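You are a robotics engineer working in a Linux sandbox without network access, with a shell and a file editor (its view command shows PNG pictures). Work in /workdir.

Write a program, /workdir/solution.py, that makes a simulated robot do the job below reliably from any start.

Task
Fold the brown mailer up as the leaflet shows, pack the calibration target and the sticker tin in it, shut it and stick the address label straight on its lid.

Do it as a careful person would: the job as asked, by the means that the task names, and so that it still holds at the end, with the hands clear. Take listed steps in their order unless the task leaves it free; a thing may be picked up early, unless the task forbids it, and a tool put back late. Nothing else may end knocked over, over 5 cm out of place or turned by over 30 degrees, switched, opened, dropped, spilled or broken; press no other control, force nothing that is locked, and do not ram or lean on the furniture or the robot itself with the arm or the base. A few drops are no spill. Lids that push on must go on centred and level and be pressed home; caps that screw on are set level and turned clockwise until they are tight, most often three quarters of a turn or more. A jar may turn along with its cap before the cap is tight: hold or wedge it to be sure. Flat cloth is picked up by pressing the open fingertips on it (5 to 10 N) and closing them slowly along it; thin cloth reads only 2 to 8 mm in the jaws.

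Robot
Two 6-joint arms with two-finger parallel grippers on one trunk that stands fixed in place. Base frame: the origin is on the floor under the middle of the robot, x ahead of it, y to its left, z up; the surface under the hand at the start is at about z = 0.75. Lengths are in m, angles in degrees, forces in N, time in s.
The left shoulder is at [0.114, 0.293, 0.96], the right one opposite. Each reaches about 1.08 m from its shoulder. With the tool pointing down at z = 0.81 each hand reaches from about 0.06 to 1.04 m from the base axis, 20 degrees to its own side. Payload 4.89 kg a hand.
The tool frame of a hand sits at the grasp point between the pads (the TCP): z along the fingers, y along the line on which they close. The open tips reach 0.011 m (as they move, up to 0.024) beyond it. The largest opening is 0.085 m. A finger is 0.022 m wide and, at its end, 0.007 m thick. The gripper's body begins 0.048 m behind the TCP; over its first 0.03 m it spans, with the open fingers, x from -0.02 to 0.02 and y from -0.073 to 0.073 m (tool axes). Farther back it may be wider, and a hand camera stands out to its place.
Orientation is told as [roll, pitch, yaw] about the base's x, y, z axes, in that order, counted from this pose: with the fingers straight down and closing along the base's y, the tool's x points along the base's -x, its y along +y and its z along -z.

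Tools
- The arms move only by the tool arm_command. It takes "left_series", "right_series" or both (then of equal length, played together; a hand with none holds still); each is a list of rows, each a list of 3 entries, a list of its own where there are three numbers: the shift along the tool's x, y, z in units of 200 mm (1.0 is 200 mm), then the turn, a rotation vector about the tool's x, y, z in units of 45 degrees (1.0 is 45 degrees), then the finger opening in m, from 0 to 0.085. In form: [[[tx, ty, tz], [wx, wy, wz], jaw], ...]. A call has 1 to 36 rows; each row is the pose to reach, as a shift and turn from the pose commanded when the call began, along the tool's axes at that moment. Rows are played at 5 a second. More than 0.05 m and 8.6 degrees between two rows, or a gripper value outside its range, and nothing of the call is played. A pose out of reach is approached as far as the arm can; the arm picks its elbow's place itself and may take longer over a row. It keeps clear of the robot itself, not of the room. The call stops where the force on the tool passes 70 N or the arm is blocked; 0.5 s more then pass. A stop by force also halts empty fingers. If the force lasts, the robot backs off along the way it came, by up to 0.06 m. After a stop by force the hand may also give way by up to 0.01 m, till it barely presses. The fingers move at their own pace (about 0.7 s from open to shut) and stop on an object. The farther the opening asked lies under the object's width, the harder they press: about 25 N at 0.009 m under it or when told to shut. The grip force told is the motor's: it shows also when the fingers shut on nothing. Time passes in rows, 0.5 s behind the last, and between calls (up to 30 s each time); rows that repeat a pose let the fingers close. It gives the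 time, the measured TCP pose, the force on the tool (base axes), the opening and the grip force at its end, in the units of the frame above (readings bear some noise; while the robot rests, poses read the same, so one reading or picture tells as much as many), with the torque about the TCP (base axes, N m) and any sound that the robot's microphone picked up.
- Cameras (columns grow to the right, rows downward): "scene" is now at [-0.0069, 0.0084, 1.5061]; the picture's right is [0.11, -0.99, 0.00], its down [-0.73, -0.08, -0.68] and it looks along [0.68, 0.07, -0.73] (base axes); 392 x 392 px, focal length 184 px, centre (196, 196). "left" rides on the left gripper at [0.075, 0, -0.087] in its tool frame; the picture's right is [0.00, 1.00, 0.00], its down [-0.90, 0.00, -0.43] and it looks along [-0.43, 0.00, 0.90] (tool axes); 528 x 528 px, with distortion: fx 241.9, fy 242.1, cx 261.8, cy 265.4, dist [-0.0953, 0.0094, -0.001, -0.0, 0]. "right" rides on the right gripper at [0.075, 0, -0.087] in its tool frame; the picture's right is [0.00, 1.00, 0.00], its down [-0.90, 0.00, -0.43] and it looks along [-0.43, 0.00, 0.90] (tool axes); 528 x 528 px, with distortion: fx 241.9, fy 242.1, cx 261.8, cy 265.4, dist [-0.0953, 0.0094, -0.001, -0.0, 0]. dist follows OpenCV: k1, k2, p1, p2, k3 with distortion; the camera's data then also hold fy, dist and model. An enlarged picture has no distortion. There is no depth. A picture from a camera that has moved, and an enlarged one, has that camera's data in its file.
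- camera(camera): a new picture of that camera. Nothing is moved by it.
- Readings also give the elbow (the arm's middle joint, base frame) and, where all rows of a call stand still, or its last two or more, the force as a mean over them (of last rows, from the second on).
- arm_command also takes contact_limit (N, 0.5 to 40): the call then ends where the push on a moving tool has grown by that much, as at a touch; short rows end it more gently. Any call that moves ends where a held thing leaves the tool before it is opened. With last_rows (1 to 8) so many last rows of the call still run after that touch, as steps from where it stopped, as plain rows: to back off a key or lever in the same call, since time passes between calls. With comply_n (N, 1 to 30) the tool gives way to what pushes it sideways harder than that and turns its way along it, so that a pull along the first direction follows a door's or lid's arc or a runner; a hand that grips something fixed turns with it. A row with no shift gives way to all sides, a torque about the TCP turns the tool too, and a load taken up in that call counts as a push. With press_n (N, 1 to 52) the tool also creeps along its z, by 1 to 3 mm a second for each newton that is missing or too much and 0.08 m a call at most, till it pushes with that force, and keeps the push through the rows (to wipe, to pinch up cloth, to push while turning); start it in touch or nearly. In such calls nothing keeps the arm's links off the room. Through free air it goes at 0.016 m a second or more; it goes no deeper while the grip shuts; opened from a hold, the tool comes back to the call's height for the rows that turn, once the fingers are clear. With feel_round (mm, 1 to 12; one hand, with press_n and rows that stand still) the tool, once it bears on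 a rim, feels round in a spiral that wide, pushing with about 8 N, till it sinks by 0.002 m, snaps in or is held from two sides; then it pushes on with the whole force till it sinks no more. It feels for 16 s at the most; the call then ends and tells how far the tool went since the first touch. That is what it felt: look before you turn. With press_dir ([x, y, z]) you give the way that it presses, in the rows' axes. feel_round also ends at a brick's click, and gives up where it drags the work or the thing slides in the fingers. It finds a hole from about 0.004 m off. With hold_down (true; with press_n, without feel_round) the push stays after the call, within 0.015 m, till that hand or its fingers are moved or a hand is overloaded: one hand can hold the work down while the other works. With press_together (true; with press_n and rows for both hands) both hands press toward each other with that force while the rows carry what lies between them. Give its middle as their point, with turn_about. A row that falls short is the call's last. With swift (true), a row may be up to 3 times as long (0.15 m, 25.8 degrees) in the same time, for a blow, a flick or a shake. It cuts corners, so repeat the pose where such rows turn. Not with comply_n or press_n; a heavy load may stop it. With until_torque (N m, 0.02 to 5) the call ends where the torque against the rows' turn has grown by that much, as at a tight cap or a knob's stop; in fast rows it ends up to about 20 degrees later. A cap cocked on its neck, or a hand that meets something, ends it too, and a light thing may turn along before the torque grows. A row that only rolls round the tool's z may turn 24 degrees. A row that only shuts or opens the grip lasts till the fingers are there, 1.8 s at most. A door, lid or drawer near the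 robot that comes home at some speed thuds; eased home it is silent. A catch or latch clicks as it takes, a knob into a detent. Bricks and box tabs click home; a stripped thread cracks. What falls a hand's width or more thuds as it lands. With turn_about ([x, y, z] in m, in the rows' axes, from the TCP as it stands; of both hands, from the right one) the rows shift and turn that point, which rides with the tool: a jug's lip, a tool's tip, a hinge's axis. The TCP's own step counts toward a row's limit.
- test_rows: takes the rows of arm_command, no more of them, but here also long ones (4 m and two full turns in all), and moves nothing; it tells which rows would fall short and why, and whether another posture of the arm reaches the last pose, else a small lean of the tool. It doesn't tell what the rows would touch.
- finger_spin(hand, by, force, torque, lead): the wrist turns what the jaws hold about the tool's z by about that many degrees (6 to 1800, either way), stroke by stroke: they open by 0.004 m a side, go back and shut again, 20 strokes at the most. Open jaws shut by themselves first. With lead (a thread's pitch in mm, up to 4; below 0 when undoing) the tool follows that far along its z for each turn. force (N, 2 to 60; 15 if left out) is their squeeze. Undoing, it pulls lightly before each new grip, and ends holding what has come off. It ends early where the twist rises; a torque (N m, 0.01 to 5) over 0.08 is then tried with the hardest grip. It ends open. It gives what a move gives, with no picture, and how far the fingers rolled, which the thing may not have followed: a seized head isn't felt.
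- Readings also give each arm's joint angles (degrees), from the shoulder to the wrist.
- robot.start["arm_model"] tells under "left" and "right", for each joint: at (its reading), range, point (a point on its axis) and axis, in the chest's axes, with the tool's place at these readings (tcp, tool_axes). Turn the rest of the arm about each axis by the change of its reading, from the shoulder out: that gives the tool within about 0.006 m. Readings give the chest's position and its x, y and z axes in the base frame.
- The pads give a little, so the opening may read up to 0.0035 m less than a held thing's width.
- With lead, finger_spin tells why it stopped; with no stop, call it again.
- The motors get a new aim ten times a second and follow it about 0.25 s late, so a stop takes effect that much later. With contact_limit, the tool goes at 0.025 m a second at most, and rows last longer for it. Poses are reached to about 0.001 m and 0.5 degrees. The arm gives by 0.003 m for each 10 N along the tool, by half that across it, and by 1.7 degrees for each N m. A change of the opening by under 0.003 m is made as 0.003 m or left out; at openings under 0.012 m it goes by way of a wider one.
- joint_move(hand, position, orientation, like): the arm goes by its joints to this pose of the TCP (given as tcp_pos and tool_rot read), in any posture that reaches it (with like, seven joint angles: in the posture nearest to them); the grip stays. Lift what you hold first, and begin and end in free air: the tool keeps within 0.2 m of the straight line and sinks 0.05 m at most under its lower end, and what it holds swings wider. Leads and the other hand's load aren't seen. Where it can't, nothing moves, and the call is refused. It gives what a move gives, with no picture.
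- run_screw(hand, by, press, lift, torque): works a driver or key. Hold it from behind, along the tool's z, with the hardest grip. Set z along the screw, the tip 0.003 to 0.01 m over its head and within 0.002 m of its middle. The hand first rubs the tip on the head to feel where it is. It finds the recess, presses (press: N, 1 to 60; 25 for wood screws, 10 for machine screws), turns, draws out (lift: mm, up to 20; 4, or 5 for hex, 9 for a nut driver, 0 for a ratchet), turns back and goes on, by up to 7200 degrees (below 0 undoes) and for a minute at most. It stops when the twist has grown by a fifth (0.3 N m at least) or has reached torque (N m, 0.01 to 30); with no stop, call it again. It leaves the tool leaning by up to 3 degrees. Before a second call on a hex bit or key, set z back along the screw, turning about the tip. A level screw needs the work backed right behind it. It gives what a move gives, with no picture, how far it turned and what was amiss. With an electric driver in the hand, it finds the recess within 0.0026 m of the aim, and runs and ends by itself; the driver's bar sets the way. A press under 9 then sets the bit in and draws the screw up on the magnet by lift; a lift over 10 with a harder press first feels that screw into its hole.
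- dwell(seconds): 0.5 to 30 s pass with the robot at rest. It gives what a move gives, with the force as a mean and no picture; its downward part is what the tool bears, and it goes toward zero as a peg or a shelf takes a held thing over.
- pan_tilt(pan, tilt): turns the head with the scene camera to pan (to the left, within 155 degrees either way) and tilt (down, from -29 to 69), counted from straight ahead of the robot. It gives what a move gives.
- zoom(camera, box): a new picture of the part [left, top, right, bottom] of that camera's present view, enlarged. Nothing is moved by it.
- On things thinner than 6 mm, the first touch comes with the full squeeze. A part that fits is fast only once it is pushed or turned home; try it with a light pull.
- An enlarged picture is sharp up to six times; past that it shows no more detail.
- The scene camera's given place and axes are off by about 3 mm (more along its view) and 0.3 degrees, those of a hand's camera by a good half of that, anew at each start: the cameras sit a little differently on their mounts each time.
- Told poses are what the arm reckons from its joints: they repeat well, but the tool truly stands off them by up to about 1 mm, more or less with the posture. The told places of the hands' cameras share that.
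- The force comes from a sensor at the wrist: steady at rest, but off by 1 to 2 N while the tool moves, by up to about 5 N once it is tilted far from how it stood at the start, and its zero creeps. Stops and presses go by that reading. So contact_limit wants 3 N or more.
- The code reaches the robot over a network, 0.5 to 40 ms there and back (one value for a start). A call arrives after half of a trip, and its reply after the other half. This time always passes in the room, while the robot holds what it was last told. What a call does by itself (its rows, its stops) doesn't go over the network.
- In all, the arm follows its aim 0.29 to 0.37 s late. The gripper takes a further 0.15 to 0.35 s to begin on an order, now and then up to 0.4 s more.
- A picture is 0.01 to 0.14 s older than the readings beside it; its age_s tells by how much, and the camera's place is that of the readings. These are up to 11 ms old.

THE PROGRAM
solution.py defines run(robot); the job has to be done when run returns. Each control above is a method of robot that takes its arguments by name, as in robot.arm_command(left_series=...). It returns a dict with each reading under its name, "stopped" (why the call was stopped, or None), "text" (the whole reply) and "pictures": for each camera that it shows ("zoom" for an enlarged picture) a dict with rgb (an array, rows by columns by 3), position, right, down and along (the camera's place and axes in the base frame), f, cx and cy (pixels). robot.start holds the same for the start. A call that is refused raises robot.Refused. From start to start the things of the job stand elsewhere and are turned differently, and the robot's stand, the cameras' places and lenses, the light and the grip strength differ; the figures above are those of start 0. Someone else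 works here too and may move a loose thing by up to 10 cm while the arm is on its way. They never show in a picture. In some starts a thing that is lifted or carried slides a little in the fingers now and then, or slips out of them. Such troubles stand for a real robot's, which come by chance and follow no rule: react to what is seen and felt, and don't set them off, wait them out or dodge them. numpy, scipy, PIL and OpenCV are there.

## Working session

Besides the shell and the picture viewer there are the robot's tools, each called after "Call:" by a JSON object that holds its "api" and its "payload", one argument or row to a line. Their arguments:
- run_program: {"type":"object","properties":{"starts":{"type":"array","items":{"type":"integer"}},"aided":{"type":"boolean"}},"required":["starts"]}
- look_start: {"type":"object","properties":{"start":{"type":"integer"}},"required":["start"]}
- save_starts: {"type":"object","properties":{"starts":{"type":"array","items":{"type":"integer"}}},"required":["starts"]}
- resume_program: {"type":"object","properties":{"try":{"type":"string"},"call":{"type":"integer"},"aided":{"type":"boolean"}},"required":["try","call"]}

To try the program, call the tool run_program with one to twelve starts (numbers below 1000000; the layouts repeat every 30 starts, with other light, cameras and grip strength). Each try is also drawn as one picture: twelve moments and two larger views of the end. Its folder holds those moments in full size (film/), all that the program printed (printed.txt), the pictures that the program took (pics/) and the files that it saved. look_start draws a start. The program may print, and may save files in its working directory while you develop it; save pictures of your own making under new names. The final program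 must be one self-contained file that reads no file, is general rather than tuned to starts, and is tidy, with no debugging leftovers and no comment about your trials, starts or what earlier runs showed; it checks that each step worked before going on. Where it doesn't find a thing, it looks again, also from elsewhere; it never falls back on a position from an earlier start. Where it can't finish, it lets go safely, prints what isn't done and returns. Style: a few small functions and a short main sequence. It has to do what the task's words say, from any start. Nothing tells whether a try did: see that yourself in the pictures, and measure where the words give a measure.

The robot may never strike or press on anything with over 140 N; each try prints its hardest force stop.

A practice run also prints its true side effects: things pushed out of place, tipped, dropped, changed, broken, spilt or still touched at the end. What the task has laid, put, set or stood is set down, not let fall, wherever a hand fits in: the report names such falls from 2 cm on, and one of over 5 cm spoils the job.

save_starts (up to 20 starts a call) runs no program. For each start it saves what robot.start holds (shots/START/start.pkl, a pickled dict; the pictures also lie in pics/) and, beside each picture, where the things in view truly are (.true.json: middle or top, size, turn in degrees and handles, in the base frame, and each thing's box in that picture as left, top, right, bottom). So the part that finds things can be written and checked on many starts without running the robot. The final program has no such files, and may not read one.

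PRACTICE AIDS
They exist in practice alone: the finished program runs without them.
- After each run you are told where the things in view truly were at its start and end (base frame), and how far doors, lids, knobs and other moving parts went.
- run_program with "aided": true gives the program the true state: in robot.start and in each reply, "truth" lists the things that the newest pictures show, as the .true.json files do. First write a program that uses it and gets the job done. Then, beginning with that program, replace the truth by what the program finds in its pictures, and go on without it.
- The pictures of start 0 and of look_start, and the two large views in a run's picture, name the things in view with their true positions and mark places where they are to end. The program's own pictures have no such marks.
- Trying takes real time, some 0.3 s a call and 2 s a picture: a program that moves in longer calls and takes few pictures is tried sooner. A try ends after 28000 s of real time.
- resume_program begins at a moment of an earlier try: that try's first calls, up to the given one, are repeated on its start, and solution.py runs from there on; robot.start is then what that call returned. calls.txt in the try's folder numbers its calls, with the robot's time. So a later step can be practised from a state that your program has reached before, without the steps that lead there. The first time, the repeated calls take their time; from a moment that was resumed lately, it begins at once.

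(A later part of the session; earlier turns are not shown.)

View /workdir/runs/038_start0/film.png

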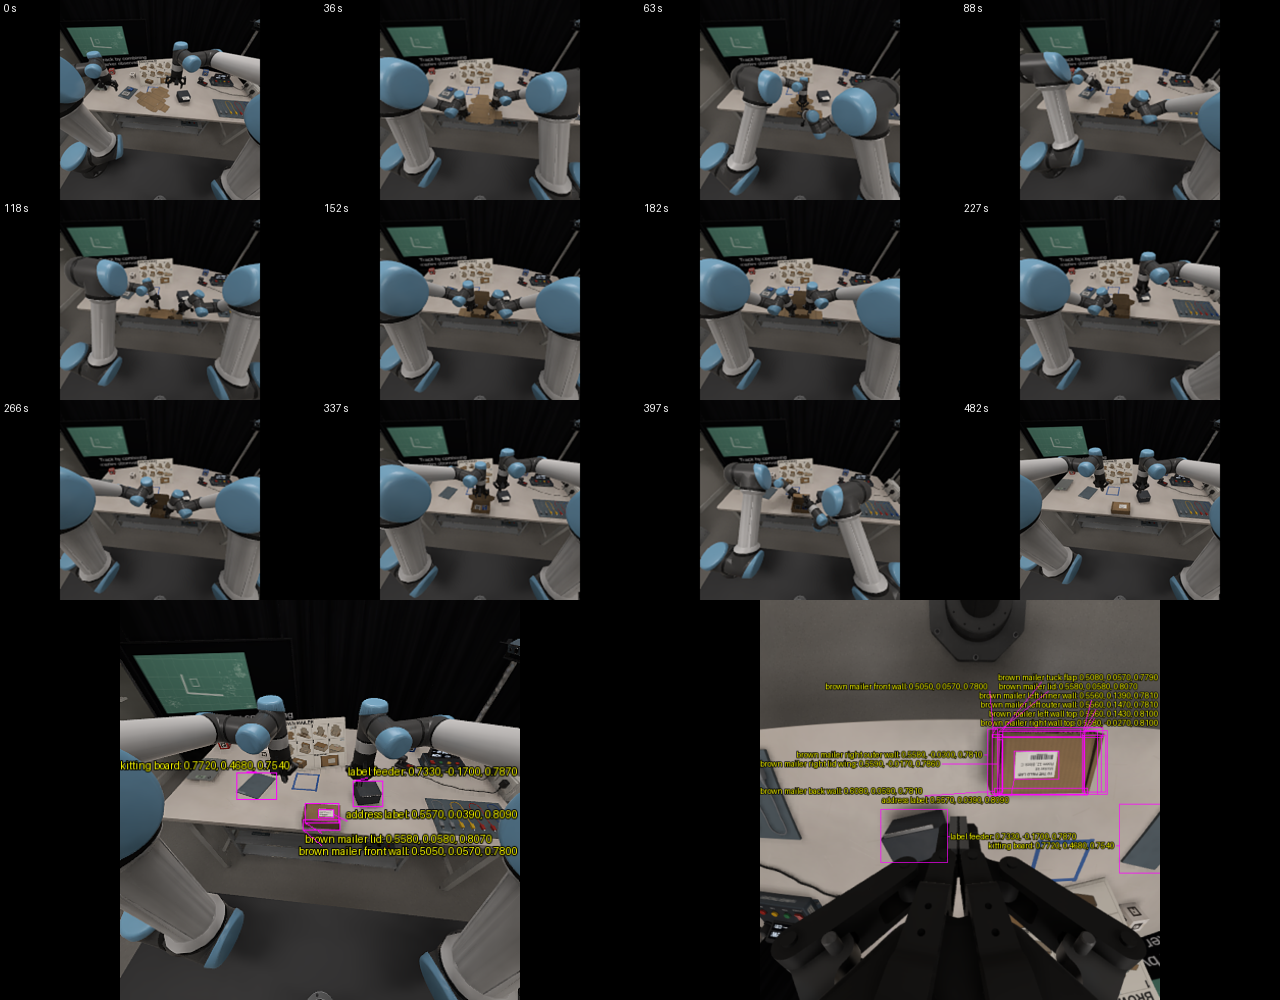

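View /tmp/a.png

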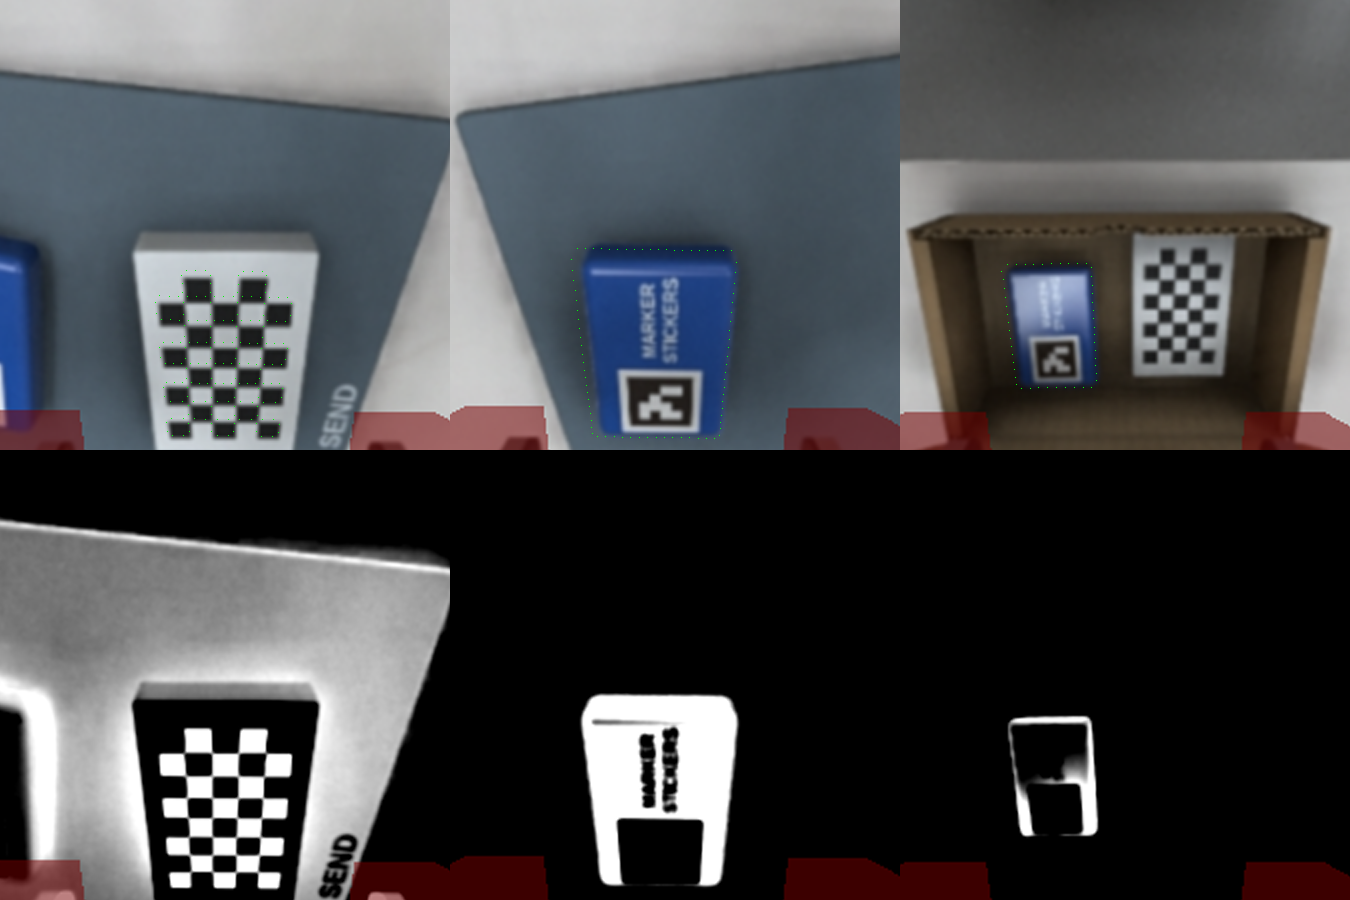

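```bash
cd /workdir; ls; ls src dev keep; wc -l src/*; cat src/a_geo.py src/b_vis.py
```

```text
__pycache__
dev
keep
pics
runs
shots
solution.py
src
start0
dev:
chk.py
common.py
e1.py
e2.py
e3.py
e4.py
e5.py
e6.py
e7.py
e8.py
fake.py
geo.py
hook.py
last.sh
layouts.pkl
layouts_raw.pkl
lg.sh
lib2.py
m1.py
m2.py
m3.py
mk.sh
mont.py
off.py
rp.py
s1.py
s2.py
s3.py
sw_all.py
sw_slide.py
sweep.py
vt.py
xlib.py

keep:
v1.py

src:
a_geo.py
b_vis.py
c_arms.py
d_place.py
e_fold.py
f_pack.py
g_shut.py
h_label.py
z_main.py
  184 src/a_geo.py
  169 src/b_vis.py
   98 src/c_arms.py
  190 src/d_place.py
  157 src/e_fold.py
   86 src/f_pack.py
   74 src/g_shut.py
   84 src/h_label.py
   75 src/z_main.py
 1117 total
"""Fold the mailer, pack it, shut it and label it.

Lengths are in mm and angles in degrees. In the mailer's own frame u runs to the right along its
long side, v towards the lid and w up from the table.
"""
from collections import namedtuple
from contextlib import suppress

import cv2
import numpy as np
from scipy.ndimage import map_coordinates
from scipy.optimize import least_squares
from scipy.spatial.transform import Rotation

TABLE = 750.0
U, V, W = np.eye(3)
SIDE = {'left': -1, 'right': 1}
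OTHER = {'left': 'right', 'right': 'left'}
DOWN = np.diag([-1.0, 1.0, -1.0])
TIP = np.array([(x, y, z) for a, b, z in ((11, 7, 0), (7, 12.5, -6)) for x in (-a, a) for y in (-b, b)])

Pose = namedtuple('Pose', 'p R jaw')


class Failed(Exception):
    """A step did not work."""


def require(condition, trouble):
    if not condition:
        raise Failed(trouble)


# ---------------------------------------------------------------- geometry

def sin(angle):
    return np.sin(np.radians(angle))


def cos(angle):
    return np.cos(np.radians(angle))


def wrap(angle, period=360):
    return (angle + period / 2) % period - period / 2


def ramp(x, start, end):
    return np.clip((x - start) / (end - start), 0, 1)


def turn(axis, angle):
    return cv2.Rodrigues(np.radians(angle) * np.asarray(axis, float))[0]


def pointing(z, camera):
    """Tool axes with the fingers along z and the camera on the given side."""
    z = z / np.linalg.norm(z)
    y = np.cross(z, camera)
    y /= np.linalg.norm(y)
    return np.column_stack([np.cross(y, z), y, z])


def lean(du=0, dv=0, camera=-V):
    """Tool axes pointing down, with the wrist leaning towards +u and +v by these angles."""
    return pointing(-np.array([sin(du) / cos(du), sin(dv) / cos(dv), 1]), camera)


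def finger_reach(jaw):
    """How far the fingertips stand beyond the TCP at this opening."""
    return np.sqrt(57.5 ** 2 - (jaw / 2 - 5.5) ** 2) - 33.5


def against(point, push, R):
    """Where the middle of the shut fingertips is when their leading corner pushes on a point."""
    corners = TIP @ R.T
    lead = corners @ push
    weight = np.exp((lead - lead.max()) / 1.5)
    corner = weight @ corners / weight.sum()
    return np.asarray(point, float) - corner + push * (corner @ push - lead.max())


def shifted(pose, by, jaw=None):
    return Pose(pose.p + by, pose.R, pose.jaw if jaw is None else jaw)


class Frame:
    """A place on the table and a turn about the vertical."""

    def __init__(self, x, y, yaw):
        self.x, self.y, self.yaw = x, y, yaw
        self.origin = np.array([x, y, TABLE])
        self.R = turn(W, yaw)

    def point(self, p):
        return self.origin + np.asarray(p, float) @ self.R.T

    def local(self, p):
        return (p - self.origin) @ self.R

    def moved(self, du=0, dv=0, dyaw=0):
        return Frame(*self.point((du, dv, 0))[:2], self.yaw + dyaw)

    def pose(self, tip, R, jaw=0):
        """The pose that puts the fingertips here."""
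        R = self.R @ R
        return Pose(self.point(tip) - R[:, 2] * finger_reach(jaw), R, jaw)


# ---------------------------------------------------------------- shapes, as lists of convex solids

def prism(outline, bottom, top):
    return np.array([(u, v, w) for w in (bottom, top) for u, v in outline], float)


def rectangle(u0, u1, v0, v1):
    return [(u0, v0), (u1, v0), (u1, v1), (u0, v1)]


def cuboid(length, width, bottom, top):
    return [prism(rectangle(-length / 2, length / 2, -width / 2, width / 2), bottom, top)]


def mailer_panels():
    """For each panel: the panel it hangs on, a point on its crease, the crease's axis, its outline."""
    ear = [(85, 54), (128.5, 54), (131.5, 57), (131.5, 91), (107, 105), (85, 106.5)]
    wing = [(76.8, 112), (92, 115.5), (103, 123), (115, 137), (125, 155), (125.3, 183.5), (76.8, 201)]
    tuck = [(72.5, 209.3), (72.5, 240), (66, 254), (53, 259.5)]
    panels = {'base': (None, None, None, rectangle(-88.3, 88.3, -51.5, 51.5)),
              'front': ('base', -51.5 * V, -U, rectangle(-85, 85, -108.8, -51.5)),
              'back': ('base', 51.5 * V, U, rectangle(-85, 85, 51.5, 109.5)),
              'lid': ('back', 109.5 * V, U, rectangle(-76.8, 76.8, 109.5, 209.3)),
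              'tuck': ('lid', 209.3 * V, U, tuck + [(-u, v) for u, v in tuck[::-1]])}
    sided = {'front ear': ('front', [(u, -v) for u, v in ear]), 'back ear': ('back', ear), 'wing': ('lid', wing),
             'outer': ('base', rectangle(88.3, 146.3, -52.7, 52.7)),
             'top': ('{} outer', rectangle(146.3, 153.1, -49, 49)),
             'inner': ('{} top', [(153.1, -49), (207.8, -45.8), (207.8, 45.8), (153.1, 49)])}
    for hand, s in SIDE.items():
        for name, (parent, shape) in sided.items():
            panels[f'{hand} {name}'] = (parent.format(hand), s * shape[0][0] * U, -s * V,
                                        [(s * u, v) for u, v in shape])
    return {name: (*panel[:3], prism(panel[3], 0, 3)) for name, panel in panels.items()}


PANELS = mailer_panels()


def mailer_shape(folds):
    """The mailer with its creases bent by these angles."""
    placed, solids = {'base': (np.eye(3), np.zeros(3))}, []
    for name, (parent, crease, axis, solid) in PANELS.items():
        if parent:
            (R, t), bend, pivot = placed[parent], turn(axis, folds.get(name, 0)), crease + 1.5 * W
            placed[name] = R @ bend, t + R @ (pivot - bend @ pivot)
        solids.append(solid @ placed[name][0].T + placed[name][1])
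    return solids


def ears(hand):
    return {f'{hand} front ear': 90, f'{hand} back ear': 90}


def side_wall(hand):
    return {f'{hand} outer': 90, f'{hand} top': 90, f'{hand} inner': 90}


WALLS = {'front': 86, 'back': 86, 'lid': 0}
TRAY = {'front': 90, 'back': 90, 'lid': 0, **ears('left'), **ears('right'), **side_wall('left'), **side_wall('right')}
WINGED = {**TRAY, 'left wing': 92, 'right wing': 92}
SHUT = {**WINGED, 'lid': 91, 'tuck': 90}


def checker_shape(height):
    return [prism(rectangle(8 * i - 32, 8 * i - 24, 8 * j - 20, 8 * j - 12), height, height)
            for i in range(8) for j in range(5) if (i + j) % 2 == 0]


def gripper_shape(pose):
    gap, tip = pose.jaw / 2, finger_reach(pose.jaw)
    fingers = [np.vstack([prism(rectangle(-14, 14, s * (gap - 3), s * (gap + 16)), tip + 3, tip - 30),
                          prism(rectangle(-22, 22, s * 10, s * 78), -60, -70)]) for s in (-1, 1)]
    return [solid @ pose.R.T + pose.p for solid in fingers + cuboid(44, 60, -40, -70)]


# ---------------------------------------------------------------- seeing

def card_cue(r, g, b):
    return ramp((r - b) / (r + b + 0.05), 0.05, 0.19)


def tin_cue(r, g, b):
    return ramp((b - g) / (b + g + 0.05), 0.12, 0.24)


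def board_cue(r, g, b):
    return ramp(g, 0.8, 0.55) * ramp(b - r, -0.06, 0.0)


def dark_cue(r, g, b):
    return ramp(np.maximum(r, b), 0.75, 0.35)


def white_cue(r, g, b):
    return ramp(np.minimum(r, b), 0.45, 0.85)


class View:
    """A picture freed of distortion and colour cast, with the place of its camera."""

    def __init__(self, name, picture, mount, white, hands):
        self.name, self.mount = name, mount
        self.eye = np.array(picture['position']) * 1000
        self.axes = np.array([picture['right'], picture['down'], picture['along']])
        self.K = np.array([[picture['f'], 0, picture['cx'] - 0.5],
                           [0, picture.get('fy', picture['f']), picture['cy'] - 0.5], [0, 0, 1]])
        rgb = np.dstack([picture['rgb'], np.ones(picture['rgb'].shape[:2])]).astype(np.float32)
        if 'dist' in picture:
            rgb = cv2.undistort(rgb, self.K, np.array(picture['dist'], float))
        self.size = rgb.shape[:2]
        self.clear = (rgb[..., 3] > 0.99) * (1 - self.cover([s for h in hands for s in gripper_shape(h)]))
        self.rgb = cv2.GaussianBlur(rgb[..., :3], (0, 0), 0.7)
        table = self.table_colour()
        self.white = table if white is None else white * np.clip(table[2] / white[2], 0.8, 1.3)
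        self.rgb /= self.white

    def pixel(self, points, mount=None):
        mount = self.mount if mount is None else mount
        q = ((points - self.eye) @ self.axes.T - mount[:3]) @ turn(mount[3:], 1) @ self.K.T
        return q[..., :2] / np.maximum(q[..., 2:], 10)

    def cover(self, solids):
        mask = np.zeros(self.size, np.uint8)
        for solid in solids:
            hull = cv2.convexHull(np.clip(self.pixel(solid) * 8, -1e5, 1e5).astype(np.int32))
            cv2.fillConvexPoly(mask, hull, 1, shift=3)
        return mask.astype(np.float32)

    def table_colour(self):
        work_area = prism(rectangle(400, 950, -500, 600), TABLE, TABLE)
        colours = self.rgb[self.cover([work_area]) * self.clear > 0]
        require(len(colours) > 100, 'the camera does not see the table')
        low, high = np.percentile(colours[:, 2], (75, 92))
        return np.median(colours[(colours[:, 2] >= low) & (colours[:, 2] <= high)], axis=0)

    def cue(self, kind):
        return kind(*self.rgb.transpose(2, 0, 1)).astype(np.float32)

    def outline(self, solids, spacing=4):
        """Points on the silhouette, as weights on the solids' corners, and their outward normals."""
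        corners = np.vstack(solids)
        pixels, unit, first, weights, normals = self.pixel(corners), np.eye(len(corners)), 0, [], []
        for solid in solids:
            hull = first + cv2.convexHull(pixels[first:first + len(solid)].astype(np.float32), returnPoints=False)[:, 0]
            first += len(solid)
            for a, b in zip(hull, np.roll(hull, -1)):
                along = pixels[b] - pixels[a]
                count = int(min(np.hypot(*along), 400) / spacing)
                for t in (np.arange(count) + 0.5) / max(count, 1):
                    weights.append(unit[a] * (1 - t) + unit[b] * t)
                    normals.append(np.array([along[1], -along[0]]) / np.hypot(*along))
        weights, normals = np.reshape(weights, (-1, len(corners))), np.reshape(normals, (-1, 2))
        outer = sample(self.cover(solids), self.pixel(weights @ corners) + 2.5 * normals) < 0.3
        return weights[outer], normals[outer]

    def edges(self, cue, pixels, normals, reach):
        """How far along each normal the cue ends, and whether that stretch is in clear view."""
        offsets = np.arange(-reach - 1, reach + 2)
        path = pixels[:, None] + offsets[:, None] * normals[:, None]
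        profile = sample(self.cue(cue), path)
        fall = np.maximum(profile[:, :-2] - profile[:, 2:], 0)
        offsets = offsets[1:-1]
        best = (fall * (1 - 0.4 * np.abs(offsets) / reach)).argmax(axis=1)
        peak = fall * (np.abs(offsets - offsets[best, None]) <= 2)
        found = peak.sum(axis=1) > 0.9
        offset = np.where(found, peak @ offsets / (peak.sum(axis=1) + 1e-9), np.nan)
        return offset, sample(self.clear, path).min(axis=1) > 0.9


def sample(image, pixels):
    """The image's values at these pixels; zero outside it."""
    return map_coordinates(image, [pixels[..., 1], pixels[..., 0]], order=1)


Sighting = namedtuple('Sighting', 'frame folds support')


def search(views, cue, solids, around, reach, yaws, pitch):
    """The frame, out of a grid of them, in which the shape's outline best follows the cue."""
    steps = np.arange(-reach, reach + 1, pitch)
    shifts = np.array([(x, y, 0) for x in steps for y in steps])
    score = np.zeros((len(yaws), len(shifts)))
    for view in views:
        blur = max(0.5 * pitch * view.K[0, 0] / np.linalg.norm(view.eye - around.origin), 1)
        image = cv2.GaussianBlur((view.cue(cue) - 0.5) * view.clear, (0, 0), blur)
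        for k, yaw in enumerate(yaws):
            placed = [Frame(around.x, around.y, yaw).point(solid) for solid in solids]
            weights, normals = view.outline(placed, spacing=max(4, 3 * blur))
            pixels = view.pixel((weights @ np.vstack(placed))[None] + shifts[:, None])
            step = 2 * blur * normals
            score[k] += (sample(image, pixels - step) - sample(image, pixels + step)).sum(axis=1) / (len(normals) + 5)
    k, best = np.unravel_index(score.argmax(), score.shape)
    return Frame(*(around.origin + shifts[best])[:2], yaws[k])


def refine(views, cue, shape, frame, folds=(), loose=(), mounts=None, reaches=(10, 6, 4, 3)):
    """Fit the frame, the loose folds and, if given, the cameras' mounts to the cue's edges."""
    folds, cameras = dict(folds), list(mounts or ())
    first = np.array([frame.x, frame.y, frame.yaw, 0, *(folds[n] for n in loose), *np.zeros(6 * len(cameras))])
    spread = np.array([30, 30, 10, 0.5, *[8] * len(loose), *[1, 1, 1, 0.1, 0.1, 0.1] * len(cameras)])

    def solids(x):
        return [Frame(*x[:3]).point(solid) for solid in shape({**folds, **dict(zip(loose, x[4:]))})]

    def mount(x, view):
        changes = dict(zip(cameras, x[4 + len(loose):].reshape(-1, 6)))
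        return view.mount + changes.get(view.name, 0)

    def misses(x):
        corners = np.vstack(solids(x))
        return np.concatenate([((view.pixel(weights @ corners, mount(x, view)) - edge) * normals).sum(axis=1) + x[3]
                               for view, weights, normals, edge in matches] + [(x - first) / spread])

    x = first
    for reach in reaches:
        matches, expected, placed = [], 0, solids(x)
        for view in views:
            weights, normals = view.outline(placed)
            pixels = view.pixel(weights @ np.vstack(placed), mount(x, view))
            offset, clear = view.edges(cue, pixels, normals, reach)
            use = clear & np.isfinite(offset)
            matches.append((view, weights[use], normals[use], (pixels + offset[:, None] * normals)[use]))
            expected += clear.sum()
        x = least_squares(misses, x, loss='cauchy', f_scale=reach / 4, x_scale=spread, max_nfev=8).x
    support = (np.abs(misses(x)[:-len(x)]) < 1.5).sum() / (expected + 5)
    if mounts:
        mounts.update({view.name: mount(x, view) for view in views})
    return Sighting(Frame(*x[:3]), {**folds, **dict(zip(loose, x[4:]))}, support)


def find_edge(views):
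    """The table's front edge, as a frame whose u runs along it."""
    xs, slopes, ys = np.arange(330, 680.0), np.arange(-8, 8, 0.2), np.arange(-400, 501, 20.0)
    score = np.zeros((len(slopes), len(xs) - 6))
    for view in views:
        for k, slope in enumerate(slopes):
            line = np.stack(np.broadcast_arrays(xs[:, None] - ys * sin(slope) / cos(slope), ys, TABLE), axis=-1)
            light, clear = (sample(image, view.pixel(line)) for image in (view.rgb[..., 1], view.clear))
            score[k] += (np.tanh((light[6:] - light[:-6]) * 2) * clear[6:] * clear[:-6]).sum(axis=1)
    k, best = np.unravel_index(score.argmax(), score.shape)
    require(score.max() > 5, "the table's edge is not in sight")
    return Frame(xs[best + 3], 0, slopes[k] - 90)
```

```bash
cd /workdir; cat src/c_arms.py src/d_place.py
```

```text
# ---------------------------------------------------------------- the robot

class Arms:
    """Moves the hands through poses of the base frame and keeps the latest readings."""

    def __init__(self, robot):
        self.robot, self.state, self.clicks = robot, dict(robot.start), 0
        self.aim = {hand: self.pose(hand) for hand in SIDE}
        self.mounts, self.whites = {hand: np.zeros(6) for hand in SIDE}, {}

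    def note(self, reply):
        self.state.update(reply)
        self.clicks += 'click' in reply['text']
        return reply

    def pose(self, hand):
        R = Rotation.from_euler('xyz', self.state[f'{hand}_tool_rot'], degrees=True).as_matrix() @ DOWN
        jaw = np.clip(self.state[f'{hand}_width'] * 1000, 0, 85)
        return Pose(np.array(self.state[f'{hand}_tcp_pos']) * 1000, R, jaw)

    def tip(self, hand):
        pose = self.pose(hand)
        return pose.p + pose.R[:, 2] * finger_reach(pose.jaw)

    def force(self, hand):
        return np.array(self.state[f'{hand}_wrist_force'])

    def wait(self, seconds):
        self.note(self.robot.dwell(seconds=seconds))

    def resync(self, hand):
        self.aim[hand] = self.pose(hand)._replace(jaw=self.aim[hand].jaw)

    def look(self, *hands):
        """Let these hands, which must be in free air, come to rest and take their pictures."""
        self.wait(0.5)
        for hand in hands:
            self.resync(hand)
        views = [View(hand, self.robot.camera(camera=hand)['pictures'][hand], self.mounts[hand], self.whites.get(hand),
                      [self.pose(h) for h in SIDE]) for hand in hands]
        self.whites = {**{view.name: view.white for view in views}, **self.whites}
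        return views

    def rows(self, hand, way, step):
        rows, last = [], self.aim[hand]
        for pose in way:
            spin = Rotation.from_matrix(last.R.T @ pose.R).as_rotvec(degrees=True)
            count = max(1, int(np.ceil(max(np.linalg.norm(pose.p - last.p) / step, np.linalg.norm(spin) / 8) - 1e-6)))
            rows += [Pose(last.p + (pose.p - last.p) * t, last.R @ turn(spin, t), pose.jaw)
                     for t in np.arange(1, count + 1) / count]
            last = pose
        return rows

    def play(self, rows, **options):
        """Play up to 36 rows; return how many are done with and whether a touch ended them."""
        for hand, poses in rows.items():
            p, R, _ = self.aim[hand]
            options[f'{hand}_series'] = [[((pose.p - p) @ R / 200).tolist(),
                                          (Rotation.from_matrix(R.T @ pose.R).as_rotvec(degrees=True) / 45).tolist(),
                                          float(pose.jaw) / 1000] for pose in poses]
        reply = self.note(self.robot.arm_command(**options))
        stop = reply['stopped'] or ('a pose is out of reach' if 'out of reach' in reply['text'] else '')
        for hand, poses in rows.items():
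            self.aim[hand] = poses[-1]
            if stop:
                self.resync(hand)
        if 'held thing' in stop:
            return max(int(reply['text'].split('stopped in row ')[1].split()[0]) - 1, 0), False
        require(not stop or 'contact_limit' in options and 'blocked' not in stop, f'the arm was stopped: {stop}')
        return len(poses), bool(stop)

    def go(self, ways, step=40, **options):
        """Take each hand through its poses; return whether a touch ended the move."""
        rows = {hand: self.rows(hand, way, step) for hand, way in ways.items()}
        count, done, touched = max(map(len, rows.values())), 0, False
        rows = {hand: poses + poses[-1:] * (count - len(poses)) for hand, poses in rows.items()}
        while done < count and not touched:
            played, touched = self.play({hand: poses[done:done + 36] for hand, poses in rows.items()}, **options)
            done += played
        return touched

    def move(self, hand, *way, **options):
        return self.go({hand: way}, **options)

    def hold_down(self, hand, f, u, v, R, force):
        """Pin the card lying here to the table with the shut fingertips."""
        w = 3 - (TIP @ R.T)[:, 2].min()
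        self.move(hand, f.pose((u, v, w + 30), R), f.pose((u, v, w + 3), R))
        self.move(hand, f.pose((u, v, w - 8), R), step=4, contact_limit=6)
        aim = self.aim[hand]
        z = aim.R[:, 2]
        self.move(hand, *[shifted(aim, -0.2 * force * z[2] * z * (1, 1, 0))] * 5,
                  press_n=force, hold_down=True, press_dir=(-aim.R[2]).tolist())
        give = aim.R @ ((0.15, 0.15, 0.3) * (self.force(hand) @ aim.R))
        self.aim[hand] = aim._replace(p=self.pose(hand).p - give)
        require(self.force(hand)[2] > force / 2, 'the hand does not pin the card')


# ---------------------------------------------------------------- finding things

Block = namedtuple('Block', 'frame length width height')
Bench = namedtuple('Bench', 'edge board feeder')


def clearance(points, blocks):
    """How far each point is from the nearest block; negative inside one."""
    gaps = []
    for frame, length, width, height in blocks:
        beyond = np.abs(frame.local(points)) - (length / 2, width / 2, 0)
        beyond[..., 2] = np.where(points[..., 2] > TABLE, beyond[..., 2] - height, -1e3)
        gaps.append(np.linalg.norm(np.maximum(beyond, 0), axis=-1) + np.minimum(beyond.max(axis=-1), 0))
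    return np.min(gaps, axis=0)


def obstacles(bench):
    """The board, the things on it, the feeder and its label."""
    return [Block(bench.board, 150, 190, 8), Block(bench.board, 100, 150, 25), Block(bench.feeder, 120, 118, 75),
            Block(bench.feeder.moved(0, -61), 72, 46, 76)]


def apart(a, b):
    """How far two frames differ, with a degree counted as 2 mm."""
    return max(np.hypot(a.x - b.x, a.y - b.y), 2 * abs(wrap(a.yaw - b.yaw)))


def locate(views, cue, solids, near, reach, yaws, pitch):
    return refine(views, cue, lambda _: solids, search(views, cue, solids, near, reach, yaws, pitch))


def overhead(place, distance, jaw=0, aside=0):
    """A pose for looking down at this place; it leans back where the place is far away."""
    R = lean(0, -20 * ramp(place.x, 600, 850))
    return Frame(place.x, place.y, -90).pose(aside * U - distance * R[:, 2], R, jaw)


def find_feeder(views, near, reach):
    """The feeder, turned so that its label sticks out towards -v; None if it is not seen."""
    seen = locate(views, dark_cue, cuboid(120, 118, 0, 75), near, reach, range(0, 90, 9), 12)
    sides = [seen.frame.moved(dyaw=90 * k) for k in range(4)]
    patch = prism(rectangle(-25, 25, -50, -43), 75, 75)
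    light = [sum(sample(view.rgb[..., 1] * view.clear, view.pixel(side.point(patch))).mean() for view in views)
             for side in sides]
    return sides[np.argmax(light)] if seen.support > 0.3 else None


def survey(arms):
    """Find the table's edge, the board, the feeder and the flat mailer, and calibrate the hand cameras on it."""
    middle = Frame(660, 60, -90)
    for v, w in ((0, 370), (70, 420), (-70, 330)):
        arms.go({hand: [middle.pose((s * 200, v, w), lean())] for hand, s in SIDE.items()})
        views = arms.look(*SIDE)
        blank = locate(views, card_cue, mailer_shape({}), middle, 210, range(0, 360, 6), 14)
        board = locate(views, board_cue, cuboid(150, 190, 0, 8), middle.moved(-330, 30), 200, range(0, 180, 9), 14)
        feeder = find_feeder(views, middle.moved(330, 10), 190)
        if blank.support < 0.6 or board.support < 0.5 or not feeder:
            continue
        over = Frame(min(blank.frame.moved(0, 50).x, 700), blank.frame.moved(0, 50).y, -90)
        arms.go({hand: [over.pose((s * 115, 0, 300), lean(camera=s * U))] for hand, s in SIDE.items()})
        both, mounts = views + arms.look(*SIDE), dict(arms.mounts)
        blank = refine(both, card_cue, mailer_shape, blank.frame, mounts=mounts)
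        if blank.support > 0.7:
            arms.mounts = mounts
            for view in views:
                view.mount = mounts[view.name]
            return Bench(find_edge(views), board.frame, feeder), blank.frame
    raise Failed('the mailer, the kitting board or the label feeder is not in sight')


def sight_mailer(views, near, folds):
    loose = [name for name in ('front', 'back', 'lid') if name in folds]
    seen = refine(views, card_cue, mailer_shape, near, folds, loose)
    if seen.support < 0.7:
        found = search(views, card_cue, mailer_shape(folds), near, 120, near.yaw + np.arange(-42, 43, 6), 8)
        seen = max(seen, refine(views, card_cue, mailer_shape, found, folds, loose), key=lambda s: s.support)
    return seen


def find_mailer(arms, near, folds, hands=tuple(SIDE)):
    """Look at the mailer from above with these hands; it must show about these folds."""
    for distance in (240, 330):
        arms.go({hand: [overhead(near, distance, aside=SIDE[hand] * 150)] for hand in hands})
        seen = sight_mailer(arms.look(*hands), near, folds)
        if seen.support > 0.55:
            return seen
    raise Failed('the mailer is not in sight, or not folded as it should be by now')


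# ---------------------------------------------------------------- sliding the flat mailer to the table's edge

def rim_points(solids, count):
    """Points along the lower and upper rims of prisms."""
    rims = [rim for solid in solids for rim in np.split(solid, 2)]
    return np.vstack([np.linspace(rim, np.roll(rim, 1, axis=0), count, endpoint=False).reshape(-1, 3) for rim in rims])


STATION_DEPTH = 22
BLANK_RIM = rim_points([solid for name, solid in zip(PANELS, mailer_shape({})) if name not in ('base', 'back')], 4)
BLANK_RIM = BLANK_RIM[BLANK_RIM[:, 2] == 0]
HAND_ROOM = np.vstack([np.linspace((s * 150, 70, 10), (s * u, v, w), 12) for s in (-1, 1)
                       for u, v, w in ((270, 50, 28), (290, 20, 85), (270, 75, 70))]
                      + [np.linspace((-150, 200, 55), (-280, 200, 70), 8)])


def choose_station(bench):
    """The place for folding: the front wall overhangs the edge, with room for the flaps and the hands."""
    def merit(f):
        room = clearance(f.point(np.vstack([BLANK_RIM, HAND_ROOM])), obstacles(bench)).min()
        return min(room, 25) - abs(f.y - 60) / 25

    return max((bench.edge.moved(u, STATION_DEPTH) for u in range(-220, 121, 5)), key=merit)


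def plan_slide(start, goal, bench):
    """Frames that take the flat mailer to the goal, past the obstacles; the last stretch runs straight in."""
    near, swing = goal.moved(0, 25), wrap(goal.yaw - start.yaw)
    count = int(max(np.hypot(near.x - start.x, near.y - start.y) / 10, abs(swing) / 3.5)) + 5
    straight = np.linspace((start.x, start.y, start.yaw), (near.x, near.y, start.yaw + swing), count)
    detours = sin(np.outer(np.linspace(0, 180, count), (1, 2, 3, 4)))

    def costs(x):
        way = straight + detours @ x.reshape(-1, 3)
        frames = [Frame(*place) for place in way]
        rim = np.array([f.point(BLANK_RIM) for f in frames])
        depth = bench.edge.local(np.array([f.origin for f in frames]))[:, 1]
        pinch = np.maximum(15 - clearance(rim, obstacles(bench)), 0)
        return np.concatenate([(np.diff(way, axis=0) * (1, 1, 2.5)).ravel(), 2 * np.linalg.norm(pinch, axis=1),
                               0.3 * np.maximum(165 * ramp(np.abs(way[:, 2] - way[-1, 2]), 10, 70) - depth, 0),
                               np.maximum(bench.edge.local(rim)[..., 1].max(axis=1) - 460, 0)])

    way = straight + detours @ least_squares(costs, np.zeros(12), max_nfev=20).x.reshape(-1, 3)
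    return [Frame(*place) for place in way] + [goal.moved(0, v) for v in (15, 5, -2)]


def cage_pose(f, hand, cage, gap, w):
    """A fingertip in the corner between an ear and a side flap; two opposite corners cage the mailer."""
    swap, diagonal = cage
    s = SIDE[hand] * swap
    return f.pose((s * (138.5 + gap), s * diagonal * (63.7 + gap), w), lean(camera=-swap * V))


def cage_span(way, cage, bench):
    """For how many frames of the way this cage keeps the arms uncrossed and the fingers clear; and how near it lies."""
    tips = np.array([[cage_pose(f, hand, cage, 8, 0).p * (1, 1, 0) + TABLE * W for hand in SIDE] for f in way])
    depth = bench.edge.local(tips)[..., 1]
    board, _, *feeder = obstacles(bench)
    fine = ((tips[:, 0, 1] - tips[:, 1, 1] > 90)
            & (clearance(tips, [board]) > 22).all(axis=1) & (clearance(tips, feeder) > 55).all(axis=1)
            & ((np.minimum.accumulate(depth) > -5) | (depth < np.minimum.accumulate(depth) + 3) | (depth < -34)).all(axis=1))
    stretch = np.linalg.norm(tips[..., :2] - [(114, 293), (114, -293)], axis=-1).max(axis=1)
    return np.argmin([*(fine & (stretch < 850)), False]), -stretch[0]


def slide_blank(arms, way, cage):
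    """Take the flat mailer along the way until something resists; return where it should now be."""
    def both(*places):
        return {hand: [cage_pose(f, hand, cage, gap, w) for f, gap, w in places] for hand in SIDE}

    arms.go(both((way[0], 8, 25)))
    free = {hand: arms.force(hand)[2] for hand in SIDE}
    arms.go(both((way[0], 8, 6), (way[0], 8, -2)), step=5)
    if max(arms.force(hand)[2] - free[hand] for hand in SIDE) < 14:
        arms.go(both((way[0], 4, -2), *[(f, 1, -2) for f in way + way[-1:]]), step=15, contact_limit=25)
    end = min(way, key=lambda f: sum(np.linalg.norm(pose.p - arms.pose(hand).p)
                                     for hand, (pose,) in both((f, 1, -2)).items()))
    arms.go(both((end, 5, 4), (end, 6, 110)))
    return end


def at_station(f, station):
    u, v, _ = station.local(f.origin)
    return abs(u) < 12 and -8 < v < 12 and abs(wrap(f.yaw - station.yaw)) < 4


def bring_to_station(arms, blank, station, bench):
    for _ in range(8):
        blank = find_mailer(arms, blank, {}).frame
        if at_station(blank, station):
            return blank
        way = plan_slide(blank, station, bench)
        span, _, cage = max((*cage_span(way, (a, b), bench), (a, b)) for a in (-1, 1) for b in (-1, 1))
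        require(span > 2, 'there is no room for the fingers beside the flat mailer')
        arms.go({hand: [cage_pose(blank, hand, cage, 8, 130), cage_pose(blank, hand, cage, 8, 70)] for hand in SIDE})
        seen = sight_mailer(arms.look(*SIDE), blank, {})
        if seen.support > 0.55 and apart(seen.frame, blank) < 4:
            blank = slide_blank(arms, way[:span], cage)
    raise Failed("the flat mailer does not get to the table's edge")
```

```bash
cd /workdir; cat src/e_fold.py src/f_pack.py
```

```text
# ---------------------------------------------------------------- folding the tray

def wall_push(f, R, crease, outward, angle, r):
    """Fingertips behind a wall that stands at this angle, r from its crease."""
    along, push = outward * cos(angle) + W * sin(angle), W * cos(angle) - outward * sin(angle)
    return f.pose(against(crease + along * r - 1.5 * push, push, R), R)


def raise_front_wall(arms, f):
    """Lift the overhanging front wall from below and overbend it, since it springs back."""
    R = lean(20, -35)

    def at(angle, r=43):
        return wall_push(f, R, np.array([25, -51.5, 1.5]), -V, angle, r)

    arms.go({'left': [f.pose((15, 28, 90), lean(0, 25))],
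             'right': [f.pose((25, -135, 60), R), f.pose((25, -122, -20), R)]})
    arms.hold_down('left', f, 15, 28, lean(0, 25), 25)
    arms.move('right', *[at(a, 43 + 11 * ramp(a, 0, 130)) for a in range(-24, 133, 6)],
              *[shifted(at(132, 54), -W * d) for d in (5, 10, 14, 17, 19)])
    arms.wait(8)
    arms.move('right', *map(at, (135, 120, 100, 80, 65)), f.pose((45, -85, 90), R))


def crease_back_wall(arms, f):
    """Pin the back wall and tip the base up by the front wall, so that the back wall lifts off the table."""
    R = lean(-25, 25, -U)

    def grip(tip=0, r=32, jaw=0):
        angle = tip + 80 - 40 * ramp(tip, 0, 60)
        along = W * sin(angle) - V * cos(angle)
        crease = np.array([45, 51.5 - 103 * cos(tip), 1.5 + 103 * sin(tip)])
        return f.pose(crease + along * r, pointing(-along * cos(20) - U * sin(20), U), jaw)

    arms.go({'left': [f.pose((15, 35, 40), lean(0, 25)), f.pose((-45, 96, 60), R)], 'right': [grip(0, 85, 40)]})
    arms.move('right', grip(jaw=40), grip(), grip(), step=20)
    require(1.5 < arms.pose('right').jaw < 5, 'the front wall does not stand')
    arms.hold_down('left', f, -45, 96, R, 15)
    arms.move('right', *map(grip, [*range(5, 86, 5), *[85] * 8, *range(80, 44, -5)]))
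    arms.move('left', f.pose((-60, 110, 40), R), f.pose((-190, 190, 100), lean(-45, 0, -U)))
    arms.move('right', *map(grip, range(40, -1, -5)))
    arms.move('right', grip(jaw=40), grip(0, 85, 40))


def raise_back_wall(arms, f):
    """Lift the back wall by its lid, then overbend it."""
    def at(angle, r):
        k = ramp(angle, 50, 120)
        return wall_push(f, lean(20 * k - 45, 20 * k, -U), np.array([35 * k - 55, 51.5, 1.5]), V, angle, r)

    R, aside = lean(25, 0, U), lean(-45, 0, -U)
    arms.go({'left': [f.pose((-150, 222, 60), aside), at(17, 180)], 'right': [f.pose((150, -20, 100), R)]})
    arms.hold_down('right', f, 160, 5, R, 25)
    arms.move('left', *[at(a, 180) for a in range(24, 123, 6)])
    arms.move('left', at(125, 150), at(127, 110), at(128, 75), at(131, 50), step=20)
    arms.move('left', *[at(a, 33 / cos(180 - a)) for a in (136, 141, 146, 151, 156, 160)])
    arms.wait(8)
    arms.move('left', at(138, 46), at(126, 60), at(122, 120), *[at(a, 180) for a in (115, 105, 97, 89, 81, 73)],
              f.pose((-190, 150, 160), aside))
    arms.move('right', f.pose((160, 5, 40), R), f.pose((150, -50, 100), R))


def wall_pinch(f, hand, w, jaw, v=-51.5):
    s = SIDE[hand]
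    return f.pose((s * (50 + 0.27 * (w - 25)), v, w), lean(s * 15, 0, s * U), jaw)


def take_wall(arms, f, hand):
    """Hold the mailer by its front wall, which also sets that wall upright."""
    arms.move(hand, wall_pinch(f, hand, 95, 50, -58))
    arms.move(hand, wall_pinch(f, hand, 25, 50, -58), wall_pinch(f, hand, 25, 50),
              *[wall_pinch(f, hand, 25, 0)] * 3, step=25)
    require(1.5 < arms.pose(hand).jaw < 5, 'the front wall is not in the fingers')


def square_up(arms, f, hand, edge, depth=STATION_DEPTH):
    """Set the held mailer square to the table's edge, with its middle this far behind it."""
    goal = edge.moved(edge.local(f.origin)[0], depth)
    arms.move(hand, wall_pinch(goal, hand, 25, 0), step=10)
    return goal


def leave_wall(arms, f, hand):
    arms.move(hand, *[wall_pinch(f, hand, 25, 45)] * 2, wall_pinch(f, hand, 25, 45, -56),
              wall_pinch(f, hand, 100, 45, -56))


def flap_push(f, R, s, end, crease, angle):
    """Fingertips behind an upright flap on side s that is bent in by this angle from the front (-1) or back (1)."""
    along, push = s * U * cos(angle) - end * V * sin(angle), -s * U * sin(angle) - end * V * cos(angle)
    tip = against(np.array(crease) + along * (38 - 4 * ramp(angle, 40, 110)) - 1.5 * push, push, R)
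    return f.pose((*tip[:2], crease[2]), R)


def fold_ears(arms, f, hand):
    s = SIDE[hand]

    def at(end, angle, w=19):
        tilt = s * (1 - ramp(angle, 40, 110))
        return flap_push(f, lean(48 * tilt, -25) if end > 0 else lean(25 * tilt), s, end, (85 * s, 55 * end, w), angle)

    R = lean(s * 48, -25)
    for end, way_in in ((1, [f.pose((s * 190, 85, 90), R), f.pose((s * 160, 88, 25), R), at(1, -22)]),
                        (-1, [at(-1, -25, 85), at(-1, -25)])):
        arms.move(hand, *way_in, *[at(end, a) for a in [*range(-10, 151, 10), *[160] * 9, 140, 120]], at(end, 120, 85))


def right_back_wall(arms, f, hand):
    """Push the back wall upright, so that its ears lie low enough for the side walls to close over them."""
    s = SIDE[hand]
    R = lean(s * 45, 20, s * U)
    arms.move(hand, f.pose((s * 185, 30, 130), lean(s * 30)),
              *[f.pose((s * u, v, 120), R) for u, v in ((165, 125), (105, 125), (105, 80))])
    arms.move(hand, *[f.pose((s * 105, 52, 120), R)] * 3, step=10)
    arms.move(hand, f.pose((s * 105, 75, 120), R), f.pose((s * 175, 85, 125), R),
              f.pose((s * 185, 20, 120), lean(s * 30, -20)))


def raise_side_wall(arms, f, hand):
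    """Get under the overhanging corner of the side flap, lift it and push its inner part over the ears."""
    s = SIDE[hand]
    R = lean(s * 42, -8 * ramp(f.x, 420, 500))

    def lift(angle):
        r = 113 - 18 * ramp(angle, 0, 85)
        return f.pose((s * (88.3 + r * cos(angle) + 12 * sin(angle)), 40 * ramp(angle, 20, 80) - 45,
                       1.5 + r * sin(angle) - 12 * cos(angle)), R)

    def over(u, w, tilt):
        tip = against((s * u, -5, w), -0.8 * s * U - 0.6 * W, lean(s * tilt, -8))
        return f.pose((tip[0], -5, tip[2]), lean(s * tilt, -8))

    arms.move(hand, f.pose((s * 205, -45, 110), R), f.pose((s * 230, -50, 20), R))
    arms.move(hand, f.pose((s * 230, -47, -20), R), f.pose((s * 203, -45, -20), R), step=20)
    arms.move(hand, *map(lift, [*range(0, 31, 5), *range(36, 91, 6)]))
    arms.move(hand, *[over(*a) for a in ((84, 92, 30), (74, 89, 18), (65, 82, 8), (58, 73, 0), (55, 66, 0))], step=8)


def lock_side_wall(arms, f, hand):
    """Roll the inner wall down between the open fingers, squeeze it to the outer one and press its tab home."""
    s, R = SIDE[hand], lean(0, -8)

    def jaws(inner, outer, w, jaw=None):
        return f.pose((s * (inner + outer) / 2, -5, w), R, outer - inner if jaw is None else jaw)

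    arms.move(hand, *[jaws(56, outer, 66) for outer in (66, 76, 86, 98, 98)])
    arms.move(hand, *[jaws(*a) for a in ((56, 98, 54), (56, 95, 43), (57, 93, 33), (58, 92, 24), (59, 91, 16))], step=5)
    for inner, w in ((63, 17), (68, 19), (73, 21), (77, 23)):
        arms.move(hand, *[jaws(inner, 90.5, w)] * 2)
    arms.move(hand, *[jaws(80, 89.8, 23, 0)] * 2)
    arms.move(hand, jaws(80, 89.8, 19, 0), step=1)
    arms.move(hand, *[jaws(70, 100, 19)] * 2)
    arms.move(hand, jaws(70, 100, 75), f.pose((s * 84, 0, 75), R), f.pose((s * 84, 0, 67), R))
    arms.move(hand, f.pose((s * 84, 0, 55), R), step=3, contact_limit=10)
    arms.move(hand, f.pose((s * 84, 0, 100), R))


# ---------------------------------------------------------------- packing

Item = namedtuple('Item', 'name length width height cue slot')
TARGET = Item('calibration target', 80, 52, 16, dark_cue, -31)
TIN = Item('sticker tin', 70, 46, 17, tin_cue, 38)
GRIP = lean(0, -12)


def item_shape(item, floor):
    top = floor + item.height
    return checker_shape(top) if item is TARGET else cuboid(item.length, item.width, top - 4, top)


def sight_item(views, item, floor, near, reach):
    """The item's frame, with u along its long side, if it lies within reach of this place."""
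    rough = search(views, item.cue, item_shape(item, floor), near, reach, range(0, 360, 6), 4)
    seen = refine(views, item.cue, lambda _: item_shape(item, floor), rough, reaches=(5, 4, 3))
    return seen.frame if seen.support > 0.55 else None


def floor_under(place, bench):
    return 8 if clearance(place.origin + W, obstacles(bench)[:1]) < 0 else 0


def find_item(arms, item, places, bench):
    for place in places:
        arms.move('left', overhead(place, 200, 70))
        found = sight_item(arms.look('left'), item, floor_under(place, bench), place, 130)
        if found:
            return found
    raise Failed(f'the {item.name} is not in sight')


def holds(arms, item):
    return abs(arms.pose('left').jaw - item.width) < 4 and arms.state['left_grip_force'] > 5


def pick(arms, item, place, bench):
    """Look again from close by, then take the item by its long sides; return whether it is held."""
    def at(w, gap):
        g = Frame(place.x, place.y, wrap(place.yaw, 180) - 90)
        return g.pose((0, 0, floor + w), GRIP, item.width)._replace(jaw=item.width + gap)

    floor = floor_under(place, bench)
    arms.move('left', at(120, 20), at(55, 20))
    place = sight_item(arms.look('left'), item, floor, place, 16)
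    if not place:
        return False
    arms.move('left', at(32, 20))
    if not arms.move('left', at(5, 20), step=5, contact_limit=8):
        arms.move('left', *[at(5, -10)] * 3)
    arms.move('left', at(30, -10 if holds(arms, item) else 20))
    return holds(arms, item)


def put(arms, item, f):
    """Set the held item down in the mailer, tilted so that the knuckles clear the side wall."""
    def at(w, gap=-10):
        R = turn(V, -14 * np.sign(item.slot)) @ GRIP
        return f.pose((item.slot, 4, w), R, item.width)._replace(jaw=item.width + gap)

    arms.move('left', at(90), at(28))
    arms.move('left', at(4), step=3, contact_limit=3)
    down = arms.aim['left']._replace(jaw=item.width + 6)
    arms.move('left', down, down, down, shifted(down, 20 * W), at(115, 6))


def pack(arms, item, f, bench):
    places = [bench.board, bench.board.moved(-60, -60), bench.board.moved(60, 60)]
    for _ in range(4):
        place = find_item(arms, item, places, bench)
        if not pick(arms, item, place, bench):
            continue
        beside = f.pose((-160, -25, 45), GRIP, item.width)._replace(jaw=arms.aim['left'].jaw)
        arms.move('left', beside, shifted(beside, 55 * W))
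        f = find_mailer(arms, f, TRAY, ['right']).frame
        if holds(arms, item):
            put(arms, item, f)
            arms.move('left', overhead(f.moved(item.slot / 2 - 20, -10), 170, 70))
            seen = sight_item(arms.look('left'), item, 3, f.moved(item.slot, 4), 30)
            if seen:
                return f
        places = [Frame(*beside.p[:2], 0), place, *places]
    raise Failed(f'the {item.name} does not get into the mailer')
```

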